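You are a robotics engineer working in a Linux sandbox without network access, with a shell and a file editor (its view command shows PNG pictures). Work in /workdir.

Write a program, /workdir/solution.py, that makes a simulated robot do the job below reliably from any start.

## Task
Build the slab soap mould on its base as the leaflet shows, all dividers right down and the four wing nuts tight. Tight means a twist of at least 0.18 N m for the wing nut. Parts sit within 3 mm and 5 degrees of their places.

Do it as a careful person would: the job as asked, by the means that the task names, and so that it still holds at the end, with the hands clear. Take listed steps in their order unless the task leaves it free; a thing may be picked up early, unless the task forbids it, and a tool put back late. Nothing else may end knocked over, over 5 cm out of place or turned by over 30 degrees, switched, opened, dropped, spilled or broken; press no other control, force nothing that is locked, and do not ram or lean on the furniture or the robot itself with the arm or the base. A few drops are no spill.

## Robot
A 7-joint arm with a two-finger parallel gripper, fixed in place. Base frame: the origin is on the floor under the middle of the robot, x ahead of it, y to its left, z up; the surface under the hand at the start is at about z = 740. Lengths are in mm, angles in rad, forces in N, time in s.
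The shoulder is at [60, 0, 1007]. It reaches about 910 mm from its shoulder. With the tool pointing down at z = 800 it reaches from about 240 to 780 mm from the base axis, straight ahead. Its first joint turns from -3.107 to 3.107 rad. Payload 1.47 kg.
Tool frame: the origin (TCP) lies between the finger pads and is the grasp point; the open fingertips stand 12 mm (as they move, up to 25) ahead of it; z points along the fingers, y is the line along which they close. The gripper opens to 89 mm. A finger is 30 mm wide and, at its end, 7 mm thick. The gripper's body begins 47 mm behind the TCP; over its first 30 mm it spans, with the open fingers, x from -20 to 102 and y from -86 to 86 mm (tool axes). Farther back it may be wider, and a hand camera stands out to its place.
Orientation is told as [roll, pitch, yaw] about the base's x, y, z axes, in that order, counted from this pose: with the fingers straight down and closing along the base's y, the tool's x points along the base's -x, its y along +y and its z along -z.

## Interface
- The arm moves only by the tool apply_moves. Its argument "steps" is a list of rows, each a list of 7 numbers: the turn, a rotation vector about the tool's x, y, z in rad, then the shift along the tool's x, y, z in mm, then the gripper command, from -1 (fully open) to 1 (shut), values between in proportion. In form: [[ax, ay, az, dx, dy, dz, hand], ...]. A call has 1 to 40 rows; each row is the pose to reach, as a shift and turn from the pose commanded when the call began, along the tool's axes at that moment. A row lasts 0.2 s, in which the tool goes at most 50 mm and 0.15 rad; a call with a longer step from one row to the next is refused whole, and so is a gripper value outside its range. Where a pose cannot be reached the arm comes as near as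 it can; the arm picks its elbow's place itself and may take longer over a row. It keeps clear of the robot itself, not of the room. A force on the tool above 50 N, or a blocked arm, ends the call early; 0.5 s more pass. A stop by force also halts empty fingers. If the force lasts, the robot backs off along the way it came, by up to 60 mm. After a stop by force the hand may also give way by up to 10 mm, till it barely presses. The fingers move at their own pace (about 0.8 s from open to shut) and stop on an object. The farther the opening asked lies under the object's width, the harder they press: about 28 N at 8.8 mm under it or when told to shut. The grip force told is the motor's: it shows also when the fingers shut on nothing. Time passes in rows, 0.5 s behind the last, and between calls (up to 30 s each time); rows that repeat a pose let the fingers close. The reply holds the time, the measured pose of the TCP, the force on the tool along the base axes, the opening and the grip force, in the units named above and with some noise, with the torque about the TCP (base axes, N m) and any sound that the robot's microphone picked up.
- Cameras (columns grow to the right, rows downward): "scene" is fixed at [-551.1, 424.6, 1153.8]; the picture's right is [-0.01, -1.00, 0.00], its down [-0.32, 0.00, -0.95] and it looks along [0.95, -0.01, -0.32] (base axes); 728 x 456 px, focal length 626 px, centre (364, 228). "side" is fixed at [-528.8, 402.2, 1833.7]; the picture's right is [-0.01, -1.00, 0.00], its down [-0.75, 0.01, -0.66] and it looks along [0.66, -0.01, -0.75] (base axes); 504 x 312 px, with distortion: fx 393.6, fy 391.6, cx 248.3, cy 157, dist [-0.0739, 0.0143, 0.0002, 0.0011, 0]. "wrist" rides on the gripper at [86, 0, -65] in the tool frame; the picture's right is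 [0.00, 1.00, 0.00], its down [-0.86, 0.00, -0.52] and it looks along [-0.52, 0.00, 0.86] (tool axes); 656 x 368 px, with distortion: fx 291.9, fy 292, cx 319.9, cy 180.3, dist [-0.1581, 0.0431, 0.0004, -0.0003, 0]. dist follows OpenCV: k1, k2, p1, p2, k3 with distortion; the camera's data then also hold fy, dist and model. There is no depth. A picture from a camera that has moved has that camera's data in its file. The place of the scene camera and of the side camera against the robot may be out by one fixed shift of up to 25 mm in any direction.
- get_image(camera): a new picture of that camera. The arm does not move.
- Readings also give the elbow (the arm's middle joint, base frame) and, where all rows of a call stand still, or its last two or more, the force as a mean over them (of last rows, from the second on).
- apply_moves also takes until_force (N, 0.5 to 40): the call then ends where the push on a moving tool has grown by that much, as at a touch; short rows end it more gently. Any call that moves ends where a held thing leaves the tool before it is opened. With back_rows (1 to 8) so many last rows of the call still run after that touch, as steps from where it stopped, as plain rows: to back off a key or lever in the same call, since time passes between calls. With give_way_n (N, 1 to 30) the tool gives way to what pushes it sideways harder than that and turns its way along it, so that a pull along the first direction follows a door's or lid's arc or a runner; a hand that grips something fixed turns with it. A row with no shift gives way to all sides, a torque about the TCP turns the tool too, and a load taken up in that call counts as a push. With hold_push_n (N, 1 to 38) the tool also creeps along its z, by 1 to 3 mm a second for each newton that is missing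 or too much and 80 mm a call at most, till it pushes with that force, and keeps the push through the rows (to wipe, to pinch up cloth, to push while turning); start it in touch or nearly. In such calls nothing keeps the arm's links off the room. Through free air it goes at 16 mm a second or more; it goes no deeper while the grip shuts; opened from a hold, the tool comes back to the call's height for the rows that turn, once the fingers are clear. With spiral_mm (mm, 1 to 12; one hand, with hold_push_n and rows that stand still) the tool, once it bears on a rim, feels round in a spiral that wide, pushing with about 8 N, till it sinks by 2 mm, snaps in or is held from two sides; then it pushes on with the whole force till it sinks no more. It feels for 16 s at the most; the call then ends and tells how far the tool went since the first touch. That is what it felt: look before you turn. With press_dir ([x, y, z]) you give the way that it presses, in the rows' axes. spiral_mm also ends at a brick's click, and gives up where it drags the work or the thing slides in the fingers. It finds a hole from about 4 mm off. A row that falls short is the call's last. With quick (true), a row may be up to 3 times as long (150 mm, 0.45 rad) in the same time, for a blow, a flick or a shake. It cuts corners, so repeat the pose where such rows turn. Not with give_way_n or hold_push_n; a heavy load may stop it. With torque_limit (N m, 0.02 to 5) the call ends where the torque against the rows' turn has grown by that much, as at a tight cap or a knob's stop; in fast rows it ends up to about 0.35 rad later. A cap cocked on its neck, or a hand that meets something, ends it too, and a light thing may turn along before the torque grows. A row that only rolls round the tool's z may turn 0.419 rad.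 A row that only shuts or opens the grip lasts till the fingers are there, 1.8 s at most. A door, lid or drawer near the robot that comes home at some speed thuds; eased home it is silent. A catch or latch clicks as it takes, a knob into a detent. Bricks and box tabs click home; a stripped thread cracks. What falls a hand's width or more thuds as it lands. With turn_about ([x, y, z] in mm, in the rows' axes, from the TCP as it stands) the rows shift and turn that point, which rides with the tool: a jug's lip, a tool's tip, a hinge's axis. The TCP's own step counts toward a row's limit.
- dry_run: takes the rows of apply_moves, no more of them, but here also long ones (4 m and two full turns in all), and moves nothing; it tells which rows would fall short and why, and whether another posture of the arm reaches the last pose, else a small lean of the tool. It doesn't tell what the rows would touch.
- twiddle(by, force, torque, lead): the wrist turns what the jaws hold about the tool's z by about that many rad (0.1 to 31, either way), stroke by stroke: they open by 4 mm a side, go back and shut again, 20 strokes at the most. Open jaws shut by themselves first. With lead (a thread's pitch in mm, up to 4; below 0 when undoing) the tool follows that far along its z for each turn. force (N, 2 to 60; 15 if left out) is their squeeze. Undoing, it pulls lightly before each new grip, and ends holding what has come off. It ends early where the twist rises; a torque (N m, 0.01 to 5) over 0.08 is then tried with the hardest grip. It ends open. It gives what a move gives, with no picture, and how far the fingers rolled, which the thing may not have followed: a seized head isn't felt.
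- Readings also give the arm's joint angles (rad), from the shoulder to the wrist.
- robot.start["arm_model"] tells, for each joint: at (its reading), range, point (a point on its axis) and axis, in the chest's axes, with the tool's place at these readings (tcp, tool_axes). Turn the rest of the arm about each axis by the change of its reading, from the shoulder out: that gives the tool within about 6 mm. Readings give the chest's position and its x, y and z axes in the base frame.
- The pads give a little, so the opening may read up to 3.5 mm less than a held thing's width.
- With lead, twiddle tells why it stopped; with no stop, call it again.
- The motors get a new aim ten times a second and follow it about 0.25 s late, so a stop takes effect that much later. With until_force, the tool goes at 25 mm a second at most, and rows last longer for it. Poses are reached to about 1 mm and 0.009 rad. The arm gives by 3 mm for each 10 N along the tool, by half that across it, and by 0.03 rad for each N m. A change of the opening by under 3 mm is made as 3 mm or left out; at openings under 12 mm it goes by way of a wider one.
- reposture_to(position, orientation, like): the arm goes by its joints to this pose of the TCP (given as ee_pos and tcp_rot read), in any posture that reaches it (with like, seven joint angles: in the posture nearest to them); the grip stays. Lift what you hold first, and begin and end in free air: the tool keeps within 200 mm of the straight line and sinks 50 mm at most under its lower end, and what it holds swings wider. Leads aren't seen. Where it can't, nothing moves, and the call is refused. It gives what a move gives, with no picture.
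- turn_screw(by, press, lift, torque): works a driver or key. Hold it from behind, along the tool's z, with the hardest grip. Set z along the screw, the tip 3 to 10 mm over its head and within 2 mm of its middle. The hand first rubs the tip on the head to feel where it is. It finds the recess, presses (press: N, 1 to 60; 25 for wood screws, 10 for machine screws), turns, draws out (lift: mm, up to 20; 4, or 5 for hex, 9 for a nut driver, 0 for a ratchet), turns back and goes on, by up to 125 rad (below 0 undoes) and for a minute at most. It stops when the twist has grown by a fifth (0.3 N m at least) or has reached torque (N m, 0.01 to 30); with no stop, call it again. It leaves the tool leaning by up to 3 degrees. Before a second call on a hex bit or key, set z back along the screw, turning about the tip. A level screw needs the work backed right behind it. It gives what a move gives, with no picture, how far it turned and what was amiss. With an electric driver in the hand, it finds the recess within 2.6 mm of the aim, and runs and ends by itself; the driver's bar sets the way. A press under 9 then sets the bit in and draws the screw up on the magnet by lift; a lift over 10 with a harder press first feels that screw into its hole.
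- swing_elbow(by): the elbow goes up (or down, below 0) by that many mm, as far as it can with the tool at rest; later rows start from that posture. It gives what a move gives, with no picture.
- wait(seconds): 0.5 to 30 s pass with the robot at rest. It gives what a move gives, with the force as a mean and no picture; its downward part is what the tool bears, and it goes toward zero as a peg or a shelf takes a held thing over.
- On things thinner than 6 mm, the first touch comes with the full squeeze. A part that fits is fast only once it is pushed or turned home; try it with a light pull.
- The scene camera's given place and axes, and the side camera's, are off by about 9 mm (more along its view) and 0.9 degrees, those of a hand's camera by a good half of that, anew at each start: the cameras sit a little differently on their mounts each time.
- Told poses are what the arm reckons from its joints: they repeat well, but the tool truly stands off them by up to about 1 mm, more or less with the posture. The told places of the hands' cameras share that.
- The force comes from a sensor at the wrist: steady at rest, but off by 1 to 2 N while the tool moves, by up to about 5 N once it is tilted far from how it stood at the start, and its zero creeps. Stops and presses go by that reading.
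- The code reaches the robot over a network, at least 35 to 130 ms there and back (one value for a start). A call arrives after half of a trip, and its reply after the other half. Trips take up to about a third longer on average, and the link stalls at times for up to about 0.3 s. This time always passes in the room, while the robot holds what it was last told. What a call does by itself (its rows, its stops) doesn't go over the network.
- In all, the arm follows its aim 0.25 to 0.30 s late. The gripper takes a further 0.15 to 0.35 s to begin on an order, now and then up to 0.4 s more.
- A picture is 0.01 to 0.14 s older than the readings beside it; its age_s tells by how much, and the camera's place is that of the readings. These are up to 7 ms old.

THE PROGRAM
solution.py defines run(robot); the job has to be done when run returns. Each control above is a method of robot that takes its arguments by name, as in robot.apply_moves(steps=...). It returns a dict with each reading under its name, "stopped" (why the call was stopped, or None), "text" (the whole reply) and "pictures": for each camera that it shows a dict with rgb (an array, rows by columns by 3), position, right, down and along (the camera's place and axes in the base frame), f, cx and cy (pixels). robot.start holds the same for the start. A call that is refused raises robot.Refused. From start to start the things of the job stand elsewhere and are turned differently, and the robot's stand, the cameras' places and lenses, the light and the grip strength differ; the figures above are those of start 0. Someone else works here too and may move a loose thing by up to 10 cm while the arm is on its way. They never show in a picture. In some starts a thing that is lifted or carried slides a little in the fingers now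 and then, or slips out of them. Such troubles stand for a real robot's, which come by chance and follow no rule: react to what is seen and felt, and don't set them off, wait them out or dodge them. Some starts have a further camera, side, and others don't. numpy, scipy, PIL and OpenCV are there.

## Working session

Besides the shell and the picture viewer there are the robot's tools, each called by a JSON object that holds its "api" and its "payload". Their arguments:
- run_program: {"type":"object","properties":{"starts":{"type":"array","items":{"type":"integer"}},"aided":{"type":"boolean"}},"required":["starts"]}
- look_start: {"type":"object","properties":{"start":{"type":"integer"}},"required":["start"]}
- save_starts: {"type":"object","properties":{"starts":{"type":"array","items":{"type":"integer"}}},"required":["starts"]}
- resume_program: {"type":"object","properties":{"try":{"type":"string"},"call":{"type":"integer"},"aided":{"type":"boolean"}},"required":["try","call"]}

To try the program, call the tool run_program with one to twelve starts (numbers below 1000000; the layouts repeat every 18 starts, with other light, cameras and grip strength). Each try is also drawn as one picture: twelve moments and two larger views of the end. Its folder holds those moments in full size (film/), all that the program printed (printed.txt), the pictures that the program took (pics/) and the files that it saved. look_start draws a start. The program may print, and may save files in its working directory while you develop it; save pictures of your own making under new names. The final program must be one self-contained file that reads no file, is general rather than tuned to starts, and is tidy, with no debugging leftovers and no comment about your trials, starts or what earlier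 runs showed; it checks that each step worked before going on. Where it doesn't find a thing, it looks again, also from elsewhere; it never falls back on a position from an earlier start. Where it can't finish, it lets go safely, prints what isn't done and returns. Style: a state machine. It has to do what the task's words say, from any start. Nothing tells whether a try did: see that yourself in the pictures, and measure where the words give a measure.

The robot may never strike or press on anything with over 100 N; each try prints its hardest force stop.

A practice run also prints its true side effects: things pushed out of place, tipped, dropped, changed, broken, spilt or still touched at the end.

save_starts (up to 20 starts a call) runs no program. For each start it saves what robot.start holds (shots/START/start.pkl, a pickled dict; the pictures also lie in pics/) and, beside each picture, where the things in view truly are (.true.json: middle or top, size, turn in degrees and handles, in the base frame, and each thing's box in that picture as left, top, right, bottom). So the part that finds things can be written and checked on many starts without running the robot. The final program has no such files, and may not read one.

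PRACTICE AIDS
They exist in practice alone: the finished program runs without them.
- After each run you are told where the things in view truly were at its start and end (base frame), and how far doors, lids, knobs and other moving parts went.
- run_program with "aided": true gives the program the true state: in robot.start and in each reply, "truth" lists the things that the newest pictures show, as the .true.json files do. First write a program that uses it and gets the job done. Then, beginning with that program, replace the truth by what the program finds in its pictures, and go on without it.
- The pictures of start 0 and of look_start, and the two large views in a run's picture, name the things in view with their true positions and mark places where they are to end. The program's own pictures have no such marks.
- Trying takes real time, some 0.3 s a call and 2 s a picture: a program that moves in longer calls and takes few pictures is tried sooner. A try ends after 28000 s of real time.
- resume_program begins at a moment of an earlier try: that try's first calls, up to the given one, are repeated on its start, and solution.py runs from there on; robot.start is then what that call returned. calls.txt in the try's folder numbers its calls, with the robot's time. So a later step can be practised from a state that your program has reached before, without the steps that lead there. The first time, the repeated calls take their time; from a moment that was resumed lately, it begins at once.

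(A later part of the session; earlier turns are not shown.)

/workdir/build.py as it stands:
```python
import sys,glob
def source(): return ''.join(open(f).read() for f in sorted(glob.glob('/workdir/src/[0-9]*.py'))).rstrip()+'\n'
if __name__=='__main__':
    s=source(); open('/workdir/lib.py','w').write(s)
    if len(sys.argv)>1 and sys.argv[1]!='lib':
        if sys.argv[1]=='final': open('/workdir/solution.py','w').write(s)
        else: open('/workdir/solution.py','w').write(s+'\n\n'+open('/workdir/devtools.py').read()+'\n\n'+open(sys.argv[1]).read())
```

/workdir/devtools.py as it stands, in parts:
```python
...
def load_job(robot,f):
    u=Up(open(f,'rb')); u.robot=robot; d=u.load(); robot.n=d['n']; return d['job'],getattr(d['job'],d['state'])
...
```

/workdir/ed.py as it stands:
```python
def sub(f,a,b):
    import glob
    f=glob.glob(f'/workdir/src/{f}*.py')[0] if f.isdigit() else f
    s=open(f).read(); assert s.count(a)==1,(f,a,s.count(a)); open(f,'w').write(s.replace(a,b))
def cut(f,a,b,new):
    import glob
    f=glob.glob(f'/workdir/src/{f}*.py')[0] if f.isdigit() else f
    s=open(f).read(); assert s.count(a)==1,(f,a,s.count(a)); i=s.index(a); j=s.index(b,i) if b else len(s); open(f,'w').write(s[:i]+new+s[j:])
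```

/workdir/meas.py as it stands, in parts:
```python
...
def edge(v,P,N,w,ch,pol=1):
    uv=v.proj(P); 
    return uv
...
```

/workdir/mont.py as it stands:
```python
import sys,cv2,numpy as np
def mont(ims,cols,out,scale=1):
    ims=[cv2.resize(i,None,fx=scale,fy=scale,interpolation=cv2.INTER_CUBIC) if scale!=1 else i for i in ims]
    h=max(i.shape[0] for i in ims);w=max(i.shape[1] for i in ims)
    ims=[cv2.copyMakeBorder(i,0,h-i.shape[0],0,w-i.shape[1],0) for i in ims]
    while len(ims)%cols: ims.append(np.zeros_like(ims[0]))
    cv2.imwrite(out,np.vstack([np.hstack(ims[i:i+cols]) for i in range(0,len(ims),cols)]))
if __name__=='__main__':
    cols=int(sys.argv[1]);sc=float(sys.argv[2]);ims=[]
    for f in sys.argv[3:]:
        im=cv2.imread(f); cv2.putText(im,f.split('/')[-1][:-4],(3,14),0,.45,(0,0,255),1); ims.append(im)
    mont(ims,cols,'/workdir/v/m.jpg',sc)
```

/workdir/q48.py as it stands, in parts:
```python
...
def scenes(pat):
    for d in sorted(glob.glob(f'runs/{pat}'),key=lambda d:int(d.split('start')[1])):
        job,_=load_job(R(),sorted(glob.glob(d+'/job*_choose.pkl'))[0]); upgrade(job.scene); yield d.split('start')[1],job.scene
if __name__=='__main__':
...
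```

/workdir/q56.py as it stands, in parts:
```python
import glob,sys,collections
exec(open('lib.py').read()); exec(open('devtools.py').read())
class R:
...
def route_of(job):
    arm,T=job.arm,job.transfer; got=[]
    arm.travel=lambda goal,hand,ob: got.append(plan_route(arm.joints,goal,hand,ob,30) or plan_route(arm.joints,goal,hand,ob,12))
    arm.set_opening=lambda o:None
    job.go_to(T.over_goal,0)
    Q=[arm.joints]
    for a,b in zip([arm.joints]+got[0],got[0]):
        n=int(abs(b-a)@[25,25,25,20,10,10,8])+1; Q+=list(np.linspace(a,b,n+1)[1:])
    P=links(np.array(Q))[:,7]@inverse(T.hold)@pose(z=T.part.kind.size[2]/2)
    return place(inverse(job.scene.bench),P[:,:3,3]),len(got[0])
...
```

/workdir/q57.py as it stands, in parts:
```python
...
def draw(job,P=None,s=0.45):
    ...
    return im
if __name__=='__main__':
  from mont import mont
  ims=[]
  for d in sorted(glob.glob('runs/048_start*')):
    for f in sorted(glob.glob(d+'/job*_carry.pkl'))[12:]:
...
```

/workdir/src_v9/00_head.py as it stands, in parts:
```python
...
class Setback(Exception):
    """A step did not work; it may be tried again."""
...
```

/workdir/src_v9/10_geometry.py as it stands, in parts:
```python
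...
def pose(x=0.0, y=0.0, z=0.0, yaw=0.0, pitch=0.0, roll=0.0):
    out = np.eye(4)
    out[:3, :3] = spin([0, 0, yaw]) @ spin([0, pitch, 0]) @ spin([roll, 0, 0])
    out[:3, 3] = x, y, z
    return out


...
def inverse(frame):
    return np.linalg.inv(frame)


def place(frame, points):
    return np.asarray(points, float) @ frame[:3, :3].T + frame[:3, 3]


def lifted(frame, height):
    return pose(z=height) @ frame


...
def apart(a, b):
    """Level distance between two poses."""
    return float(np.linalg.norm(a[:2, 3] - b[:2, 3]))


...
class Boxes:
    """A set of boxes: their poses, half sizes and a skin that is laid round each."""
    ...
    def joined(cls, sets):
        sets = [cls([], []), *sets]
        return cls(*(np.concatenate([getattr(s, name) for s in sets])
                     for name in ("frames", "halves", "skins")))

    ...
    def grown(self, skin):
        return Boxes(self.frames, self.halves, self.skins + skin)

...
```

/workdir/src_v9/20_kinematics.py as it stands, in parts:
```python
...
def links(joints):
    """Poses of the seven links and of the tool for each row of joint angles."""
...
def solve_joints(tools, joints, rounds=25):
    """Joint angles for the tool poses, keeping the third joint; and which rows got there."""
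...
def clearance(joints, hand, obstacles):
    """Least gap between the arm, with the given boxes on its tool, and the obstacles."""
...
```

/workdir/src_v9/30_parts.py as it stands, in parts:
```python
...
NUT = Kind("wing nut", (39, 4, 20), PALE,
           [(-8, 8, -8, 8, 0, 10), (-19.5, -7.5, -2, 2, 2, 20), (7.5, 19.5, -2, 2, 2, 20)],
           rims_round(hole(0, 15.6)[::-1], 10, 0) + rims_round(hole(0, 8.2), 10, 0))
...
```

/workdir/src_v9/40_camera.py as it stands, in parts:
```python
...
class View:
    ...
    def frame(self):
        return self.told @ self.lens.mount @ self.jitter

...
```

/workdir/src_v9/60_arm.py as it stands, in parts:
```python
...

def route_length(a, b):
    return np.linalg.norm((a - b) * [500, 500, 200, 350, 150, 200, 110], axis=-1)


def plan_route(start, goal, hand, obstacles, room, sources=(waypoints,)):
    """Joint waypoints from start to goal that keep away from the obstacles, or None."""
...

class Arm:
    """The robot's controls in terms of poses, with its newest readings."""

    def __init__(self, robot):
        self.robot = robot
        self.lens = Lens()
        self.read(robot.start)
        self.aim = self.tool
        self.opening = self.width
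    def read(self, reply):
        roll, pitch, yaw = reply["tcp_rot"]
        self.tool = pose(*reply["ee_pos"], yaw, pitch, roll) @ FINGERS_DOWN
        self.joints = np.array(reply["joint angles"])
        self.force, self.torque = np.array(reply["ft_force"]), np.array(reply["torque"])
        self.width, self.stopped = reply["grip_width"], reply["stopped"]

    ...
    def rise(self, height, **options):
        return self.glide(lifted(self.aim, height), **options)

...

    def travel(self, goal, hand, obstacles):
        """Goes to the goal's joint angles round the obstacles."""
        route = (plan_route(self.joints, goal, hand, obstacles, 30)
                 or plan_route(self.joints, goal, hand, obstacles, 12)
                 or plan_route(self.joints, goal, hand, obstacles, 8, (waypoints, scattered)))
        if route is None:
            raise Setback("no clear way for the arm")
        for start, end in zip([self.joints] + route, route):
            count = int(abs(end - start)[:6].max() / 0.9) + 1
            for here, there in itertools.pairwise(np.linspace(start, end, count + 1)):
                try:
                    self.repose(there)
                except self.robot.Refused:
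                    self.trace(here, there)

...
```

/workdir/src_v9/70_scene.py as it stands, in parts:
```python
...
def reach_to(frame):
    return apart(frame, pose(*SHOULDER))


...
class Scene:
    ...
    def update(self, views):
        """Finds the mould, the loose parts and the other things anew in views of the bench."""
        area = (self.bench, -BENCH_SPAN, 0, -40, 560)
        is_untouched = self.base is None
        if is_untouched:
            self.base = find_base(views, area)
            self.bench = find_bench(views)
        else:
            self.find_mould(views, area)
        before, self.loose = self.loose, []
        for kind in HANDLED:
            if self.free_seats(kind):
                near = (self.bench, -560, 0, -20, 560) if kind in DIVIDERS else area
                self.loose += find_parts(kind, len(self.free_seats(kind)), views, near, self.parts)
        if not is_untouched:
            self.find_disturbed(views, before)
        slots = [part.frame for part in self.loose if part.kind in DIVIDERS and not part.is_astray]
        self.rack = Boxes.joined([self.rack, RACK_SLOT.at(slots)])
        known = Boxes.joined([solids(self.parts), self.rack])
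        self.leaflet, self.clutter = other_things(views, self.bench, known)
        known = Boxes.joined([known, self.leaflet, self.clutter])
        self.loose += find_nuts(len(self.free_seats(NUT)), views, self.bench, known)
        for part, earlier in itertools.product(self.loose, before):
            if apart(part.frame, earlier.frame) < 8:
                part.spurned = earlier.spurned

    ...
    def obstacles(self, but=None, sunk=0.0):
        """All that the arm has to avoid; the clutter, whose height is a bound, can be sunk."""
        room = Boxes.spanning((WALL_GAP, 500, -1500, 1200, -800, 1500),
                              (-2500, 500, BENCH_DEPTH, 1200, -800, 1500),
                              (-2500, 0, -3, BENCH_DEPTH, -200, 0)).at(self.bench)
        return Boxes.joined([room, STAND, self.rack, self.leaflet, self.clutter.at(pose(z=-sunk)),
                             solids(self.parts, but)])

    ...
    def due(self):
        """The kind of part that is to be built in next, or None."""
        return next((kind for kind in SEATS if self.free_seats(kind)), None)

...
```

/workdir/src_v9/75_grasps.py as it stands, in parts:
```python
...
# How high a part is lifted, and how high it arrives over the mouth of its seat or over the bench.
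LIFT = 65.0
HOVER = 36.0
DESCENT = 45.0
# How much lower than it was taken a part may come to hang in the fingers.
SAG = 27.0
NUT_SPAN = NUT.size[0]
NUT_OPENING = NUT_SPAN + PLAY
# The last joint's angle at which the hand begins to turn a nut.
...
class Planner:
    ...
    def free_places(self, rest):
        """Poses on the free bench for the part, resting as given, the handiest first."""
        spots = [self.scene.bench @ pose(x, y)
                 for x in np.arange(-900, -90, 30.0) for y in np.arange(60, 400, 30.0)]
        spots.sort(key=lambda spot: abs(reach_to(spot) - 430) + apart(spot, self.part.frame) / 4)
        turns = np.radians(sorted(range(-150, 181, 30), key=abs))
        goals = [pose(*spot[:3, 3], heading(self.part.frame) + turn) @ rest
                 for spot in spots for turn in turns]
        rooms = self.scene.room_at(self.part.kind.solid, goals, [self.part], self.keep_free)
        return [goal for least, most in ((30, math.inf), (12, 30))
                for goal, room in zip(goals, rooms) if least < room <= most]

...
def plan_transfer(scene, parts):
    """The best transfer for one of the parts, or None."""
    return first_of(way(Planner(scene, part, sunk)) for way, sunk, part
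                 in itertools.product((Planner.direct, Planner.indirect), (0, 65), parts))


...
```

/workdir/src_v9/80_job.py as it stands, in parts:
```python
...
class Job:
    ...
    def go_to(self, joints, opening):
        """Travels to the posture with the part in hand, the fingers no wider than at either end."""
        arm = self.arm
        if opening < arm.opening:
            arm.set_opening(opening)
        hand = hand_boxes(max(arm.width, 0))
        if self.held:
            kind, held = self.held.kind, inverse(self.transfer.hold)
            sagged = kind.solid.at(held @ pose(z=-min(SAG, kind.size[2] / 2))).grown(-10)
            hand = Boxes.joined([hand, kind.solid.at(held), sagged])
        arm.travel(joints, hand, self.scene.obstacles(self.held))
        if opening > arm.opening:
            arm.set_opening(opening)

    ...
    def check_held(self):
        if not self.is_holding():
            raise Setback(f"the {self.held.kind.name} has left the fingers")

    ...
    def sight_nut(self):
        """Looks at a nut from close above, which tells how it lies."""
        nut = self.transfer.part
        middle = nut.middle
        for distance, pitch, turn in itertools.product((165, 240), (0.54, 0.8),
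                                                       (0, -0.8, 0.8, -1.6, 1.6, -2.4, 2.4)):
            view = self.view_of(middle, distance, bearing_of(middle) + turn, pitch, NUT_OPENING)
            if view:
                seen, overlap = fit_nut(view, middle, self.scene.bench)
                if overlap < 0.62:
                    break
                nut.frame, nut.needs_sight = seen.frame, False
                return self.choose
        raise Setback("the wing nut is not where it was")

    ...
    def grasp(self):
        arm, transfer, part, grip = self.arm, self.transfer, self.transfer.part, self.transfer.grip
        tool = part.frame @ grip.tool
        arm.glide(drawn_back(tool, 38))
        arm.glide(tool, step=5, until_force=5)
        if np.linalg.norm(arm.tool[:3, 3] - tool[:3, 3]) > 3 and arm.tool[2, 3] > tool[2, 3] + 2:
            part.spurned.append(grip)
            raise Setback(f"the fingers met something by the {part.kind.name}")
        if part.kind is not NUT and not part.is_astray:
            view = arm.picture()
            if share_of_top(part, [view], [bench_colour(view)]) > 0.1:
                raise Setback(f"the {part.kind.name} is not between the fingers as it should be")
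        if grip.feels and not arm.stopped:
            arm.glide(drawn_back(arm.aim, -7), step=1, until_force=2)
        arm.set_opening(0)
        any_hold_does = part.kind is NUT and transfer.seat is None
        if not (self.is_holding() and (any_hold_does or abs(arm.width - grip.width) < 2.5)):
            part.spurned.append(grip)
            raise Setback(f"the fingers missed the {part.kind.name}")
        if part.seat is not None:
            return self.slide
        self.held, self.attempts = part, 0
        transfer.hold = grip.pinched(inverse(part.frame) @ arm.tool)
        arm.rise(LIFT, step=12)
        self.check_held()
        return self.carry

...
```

View /workdir/v/m.jpg

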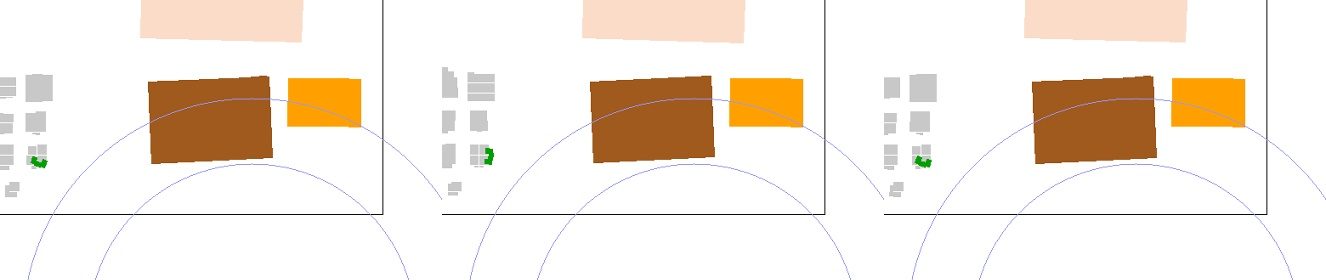

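```bash
cd /workdir && cat > e_.py <<'E'
from ed import *
sub('70',"known = Boxes.joined([known, self.leaflet, self.clutter])","known = Boxes.joined([known, self.leaflet, self.clutter.grown(10)])")
sub('80',"if overlap < 0.62:","if overlap < 0.68:")
sub('60','''def route_length(a, b):''','''def beeline(start, goal):
    """Postures between two others that keep the tool on the straight line from one to the other."""
    joints = np.linspace(start, goal, 5)
    tools = links(joints)[:, 7]
    tools[:, :3, 3] = np.linspace(tools[0, :3, 3], tools[-1, :3, 3], len(tools))
    straight, reached = solve_joints(tools[1:-1], joints[1:-1])
    return straight[reached & (abs(straight - joints[1:-1]).max(1) < 0.8)]


def route_length(a, b):''')
sub('80','''        arm.travel(joints, hand, self.scene.obstacles(self.held))
''','''        obstacles = self.scene.obstacles(self.held)
        if self.held and self.held.kind is NUT:
            for station in beeline(arm.joints, joints):
                if clearance(station, hand, obstacles)[0] > 15:
                    arm.travel(station, hand, obstacles)
        arm.travel(joints, hand, obstacles)
''')
sub('80','''        """Travels to the posture with the part in hand, the fingers no wider than at either end."""
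''','''        """Travels to the posture with the part in hand, the fingers no wider than at either end.

        A nut, which would roll if it fell, goes the straight way and not round by the edge.
        """
''')
sub('80','''        arm.rise(LIFT, step=12)
        self.check_held()''','''        arm.rise(NUT_LIFT if part.kind is NUT else LIFT, step=12)
        self.check_held()''')
sub('75','''LIFT = 65.0
''','''LIFT = 65.0
NUT_LIFT = 30.0
''')
sub('75','''        spots = [self.scene.bench @ pose(x, y)
                 for x in np.arange(-900, -90, 30.0) for y in np.arange(60, 400, 30.0)]
        spots.sort(key=lambda spot: abs(reach_to(spot) - 430) + apart(spot, self.part.frame) / 4)
''','''        bench, margin = self.scene.bench, NUT_MARGIN * (self.part.kind is NUT)

        def bother(spot):
            x, y = place(inverse(bench), spot[:3, 3])[:2]
            return (abs(reach_to(spot) - 430) + apart(spot, self.part.frame) / 4
                    + 3 * max(margin + x, margin - y, 0))

        spots = sorted((bench @ pose(x, y) for x in np.arange(-900, -90, 30.0)
                        for y in np.arange(60, 400, 30.0)), key=bother)
''')
sub('75','''NUT_SPAN = NUT.size[0]
''','''# How far from the bench's edges a nut is set down where there is the room.
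NUT_MARGIN = 150.0
NUT_SPAN = NUT.size[0]
''')
E
python3 e_.py && python3 build.py lib && cat > q59.py <<'E'
exec(open('q57.py').read().split("if __name__=='__main__':\n  from")[0])
import time
from mont import mont
def route2(job):
    arm,T=job.arm,job.transfer; Q=[arm.joints]; N=[0]
    def travel(goal,hand,ob):
        r=plan_route(arm.joints,goal,hand,ob,30) or plan_route(arm.joints,goal,hand,ob,12)
        for a,b in zip([arm.joints]+r,r):
            n=int(abs(b-a)@[25,25,25,20,10,10,8])+1; Q.extend(np.linspace(a,b,n+1)[1:]); N[0]+=1
        arm.joints=goal
    arm.travel=travel; arm.set_opening=lambda o:None
    job.go_to(T.over_goal,0)
    P=links(np.array(Q))[:,7]@inverse(T.hold)@pose(z=T.part.kind.size[2]/2)
    return place(inverse(job.scene.bench),P[:,:3,3]),N[0]
st=collections.defaultdict(list); ims=[]
for d in sorted(glob.glob('runs/048_start*')):
    for f in sorted(glob.glob(d+'/job*_choose.pkl'))[10:]:
        job,_=load_job(R(),f); sc=job.scene
        if sc.due() is not NUT or int(f[-15:-11])>1060: continue
        parts=[p for p in sc.loose if p.kind is NUT]
        if not parts: continue
        t=time.time(); T=plan_transfer(sc,parts); t=time.time()-t
        if not T or T.part.needs_sight: continue
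        job.transfer=T; job.held=T.part
        J,ok=solve_joints(lifted(T.part.frame@T.grip.tool,NUT_LIFT)[None],T.over_part[None]); job.arm.joints=J[0]; job.arm.width=T.grip.width; job.arm.opening=0
        P,n=route2(job); edge=np.minimum(-P[:,0],P[:,1])
        st[T.seat is None].append((edge[0],edge[-1],edge.min(),P[:,2].max(),n,t))
        if T.seat is None or len(ims)%3==2:
            im=draw(job,P); cv2.putText(im,f[5:-10]+f' z{P[:,2].max():.0f}',(3,320),0,.45,(0,0,255),1); ims.append(im[60:,150:])
for k,v in st.items():
    v=np.array(v); print(k,len(v),'start',np.percentile(v[:,0],[0,25,50]).round(),'end',np.percentile(v[:,1],[0,25,50]).round(),'min',np.percentile(v[:,2],[0,10,25,50]).round(),'zmax',np.percentile(v[:,3],[50,90,100]).round(),'n',v[:,4].mean().round(1),'t',v[:,5].max())
mont(ims[:20],5,'v/m.jpg',0.72)
E
time python3 q59.py
```

```text
Traceback (most recent call last):
  File "/workdir/q59.py", line 26, in <module>
    P,n=route2(job); edge=np.minimum(-P[:,0],P[:,1])
        ~~~~~~^^^^^
  File "/workdir/q59.py", line 12, in route2
    job.go_to(T.over_goal,0)
    ~~~~~~~~~^^^^^^^^^^^^^^^
  File "<string>", line 2032, in go_to
  File "/workdir/q59.py", line 8, in travel
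    for a,b in zip([arm.joints]+r,r):
                   ~~~~~~~~~~~~^~
TypeError: can only concatenate list (not "NoneType") to list

real	2m32.914s
user	2m28.016s
sys	0m4.287s
```

View /workdir/v/m.jpg

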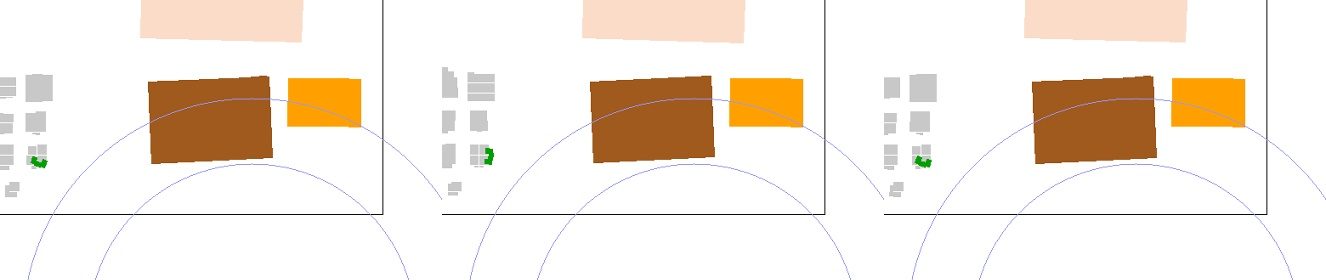

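```bash
cd /workdir && cat > e_.py <<'E'
from ed import *
sub('80','''        obstacles = self.scene.obstacles(self.held)
        if self.held and self.held.kind is NUT:
            for station in beeline(arm.joints, joints):
                if clearance(station, hand, obstacles)[0] > 15:
                    arm.travel(station, hand, obstacles)
        arm.travel(joints, hand, obstacles)
''','''        stations = beeline(arm.joints, joints) if self.held and self.held.kind is NUT else ()
        route = find_route(arm.joints, joints, hand, self.scene.obstacles(self.held), stations)
        if route is None:
            raise Setback("no clear way for the arm")
        arm.travel(route)
''')
cut('60','''    def travel(self, goal, hand, obstacles):''','''        for start, end in zip([self.joints] + route, route):''','''    def travel(self, route):
        """Goes through the postures, one after the other."""
''')
sub('60','''class Arm:''','''def find_route(start, goal, hand, obstacles, stations=()):
    """A route with as much room as is to be had, by those of the stations that lie clear."""
    for k, station in enumerate(stations):
        if clearance(station, hand, obstacles)[0] > 15:
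            first = plan_route(start, station, hand, obstacles, 15)
            rest = first and find_route(station, goal, hand, obstacles, stations[k + 1:])
            if rest:
                return first + rest
    return (plan_route(start, goal, hand, obstacles, 30)
            or plan_route(start, goal, hand, obstacles, 12)
            or plan_route(start, goal, hand, obstacles, 8, (waypoints, scattered)))


class Arm:''')
sub('devtools.py','''arm.travel=lambda goal,hand,ob: got.append(plan_route(arm.joints,goal,hand,ob,30) or plan_route(arm.joints,goal,hand,ob,12))''','''arm.travel=got.append''')
sub('q56.py','''arm.travel=lambda goal,hand,ob: got.append(plan_route(arm.joints,goal,hand,ob,30) or plan_route(arm.joints,goal,hand,ob,12))''','''arm.travel=got.append''')
sub('q59.py','P,n=route2(job)','t2=time.time(); P,n=route_of(job); t2=time.time()-t2; t+t2>6 and print(f,round(t),round(t2))')
E
python3 e_.py && python3 build.py lib && time python3 q59.py
```

```text
runs/048_start52/job1009_choose.pkl 1 11
runs/048_start53/job0746_choose.pkl 1 10
False 47 start [46. 60. 90.] end [127. 183. 222.] min [46. 52. 60. 90.] zmax [150. 173. 215.] n 4.4 t 0.3315753936767578
True 35 start [16. 34. 50.] end [146. 150. 152.] min [16. 26. 34. 50.] zmax [ 85. 123. 357.] n 4.1 t 2.8572819232940674
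real	2m39.515s
user	2m31.288s
sys	0m5.086s
```

View /workdir/v/m.jpg

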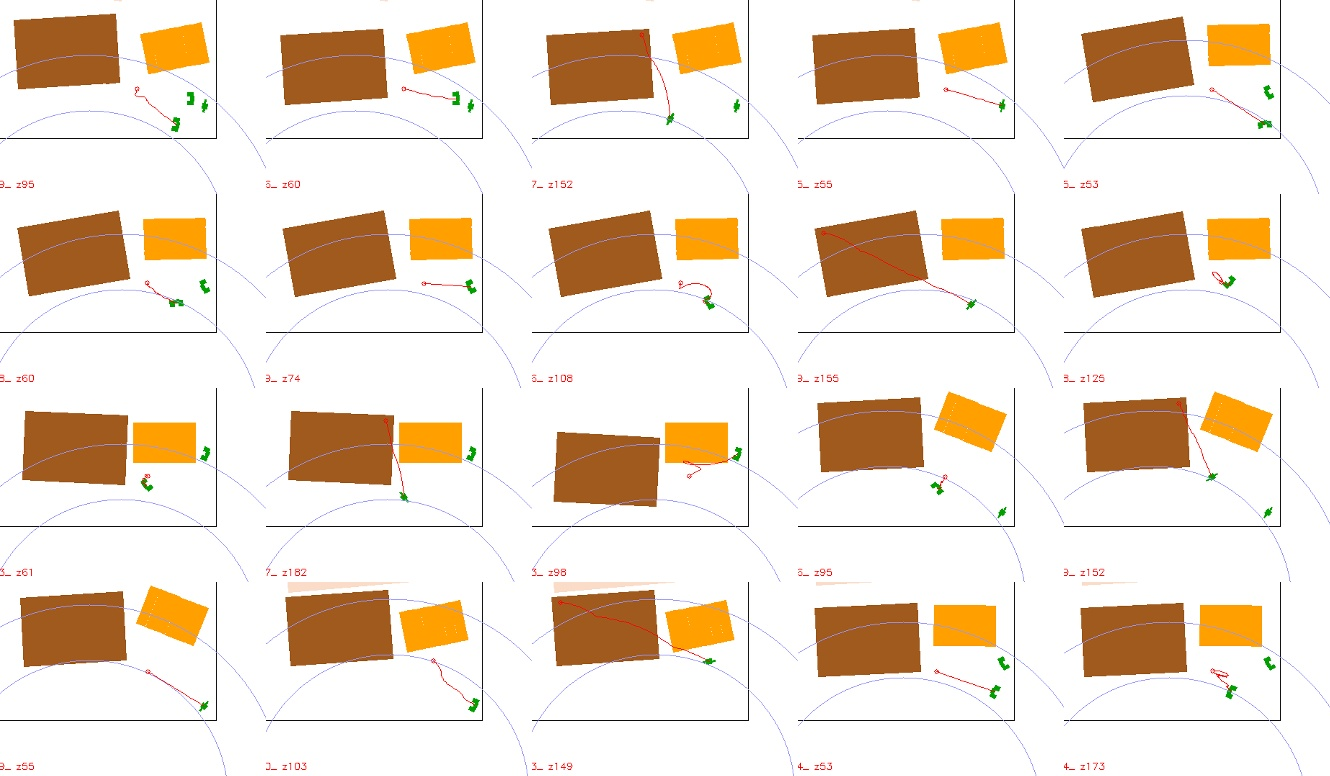

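```bash
cd /workdir && sed -i 's/NUT_MARGIN = 150.0/NUT_MARGIN = 120.0/' src/75_grasps.py && cat x_a.py && python3 build.py x_a.py
```

```text
def run(robot):
    with logged():
        robot=Spy(robot,False); robot.loud='all'; job=Job(robot)
        drive(job,job.orient,lambda j,s:j.setbacks>=6)
```

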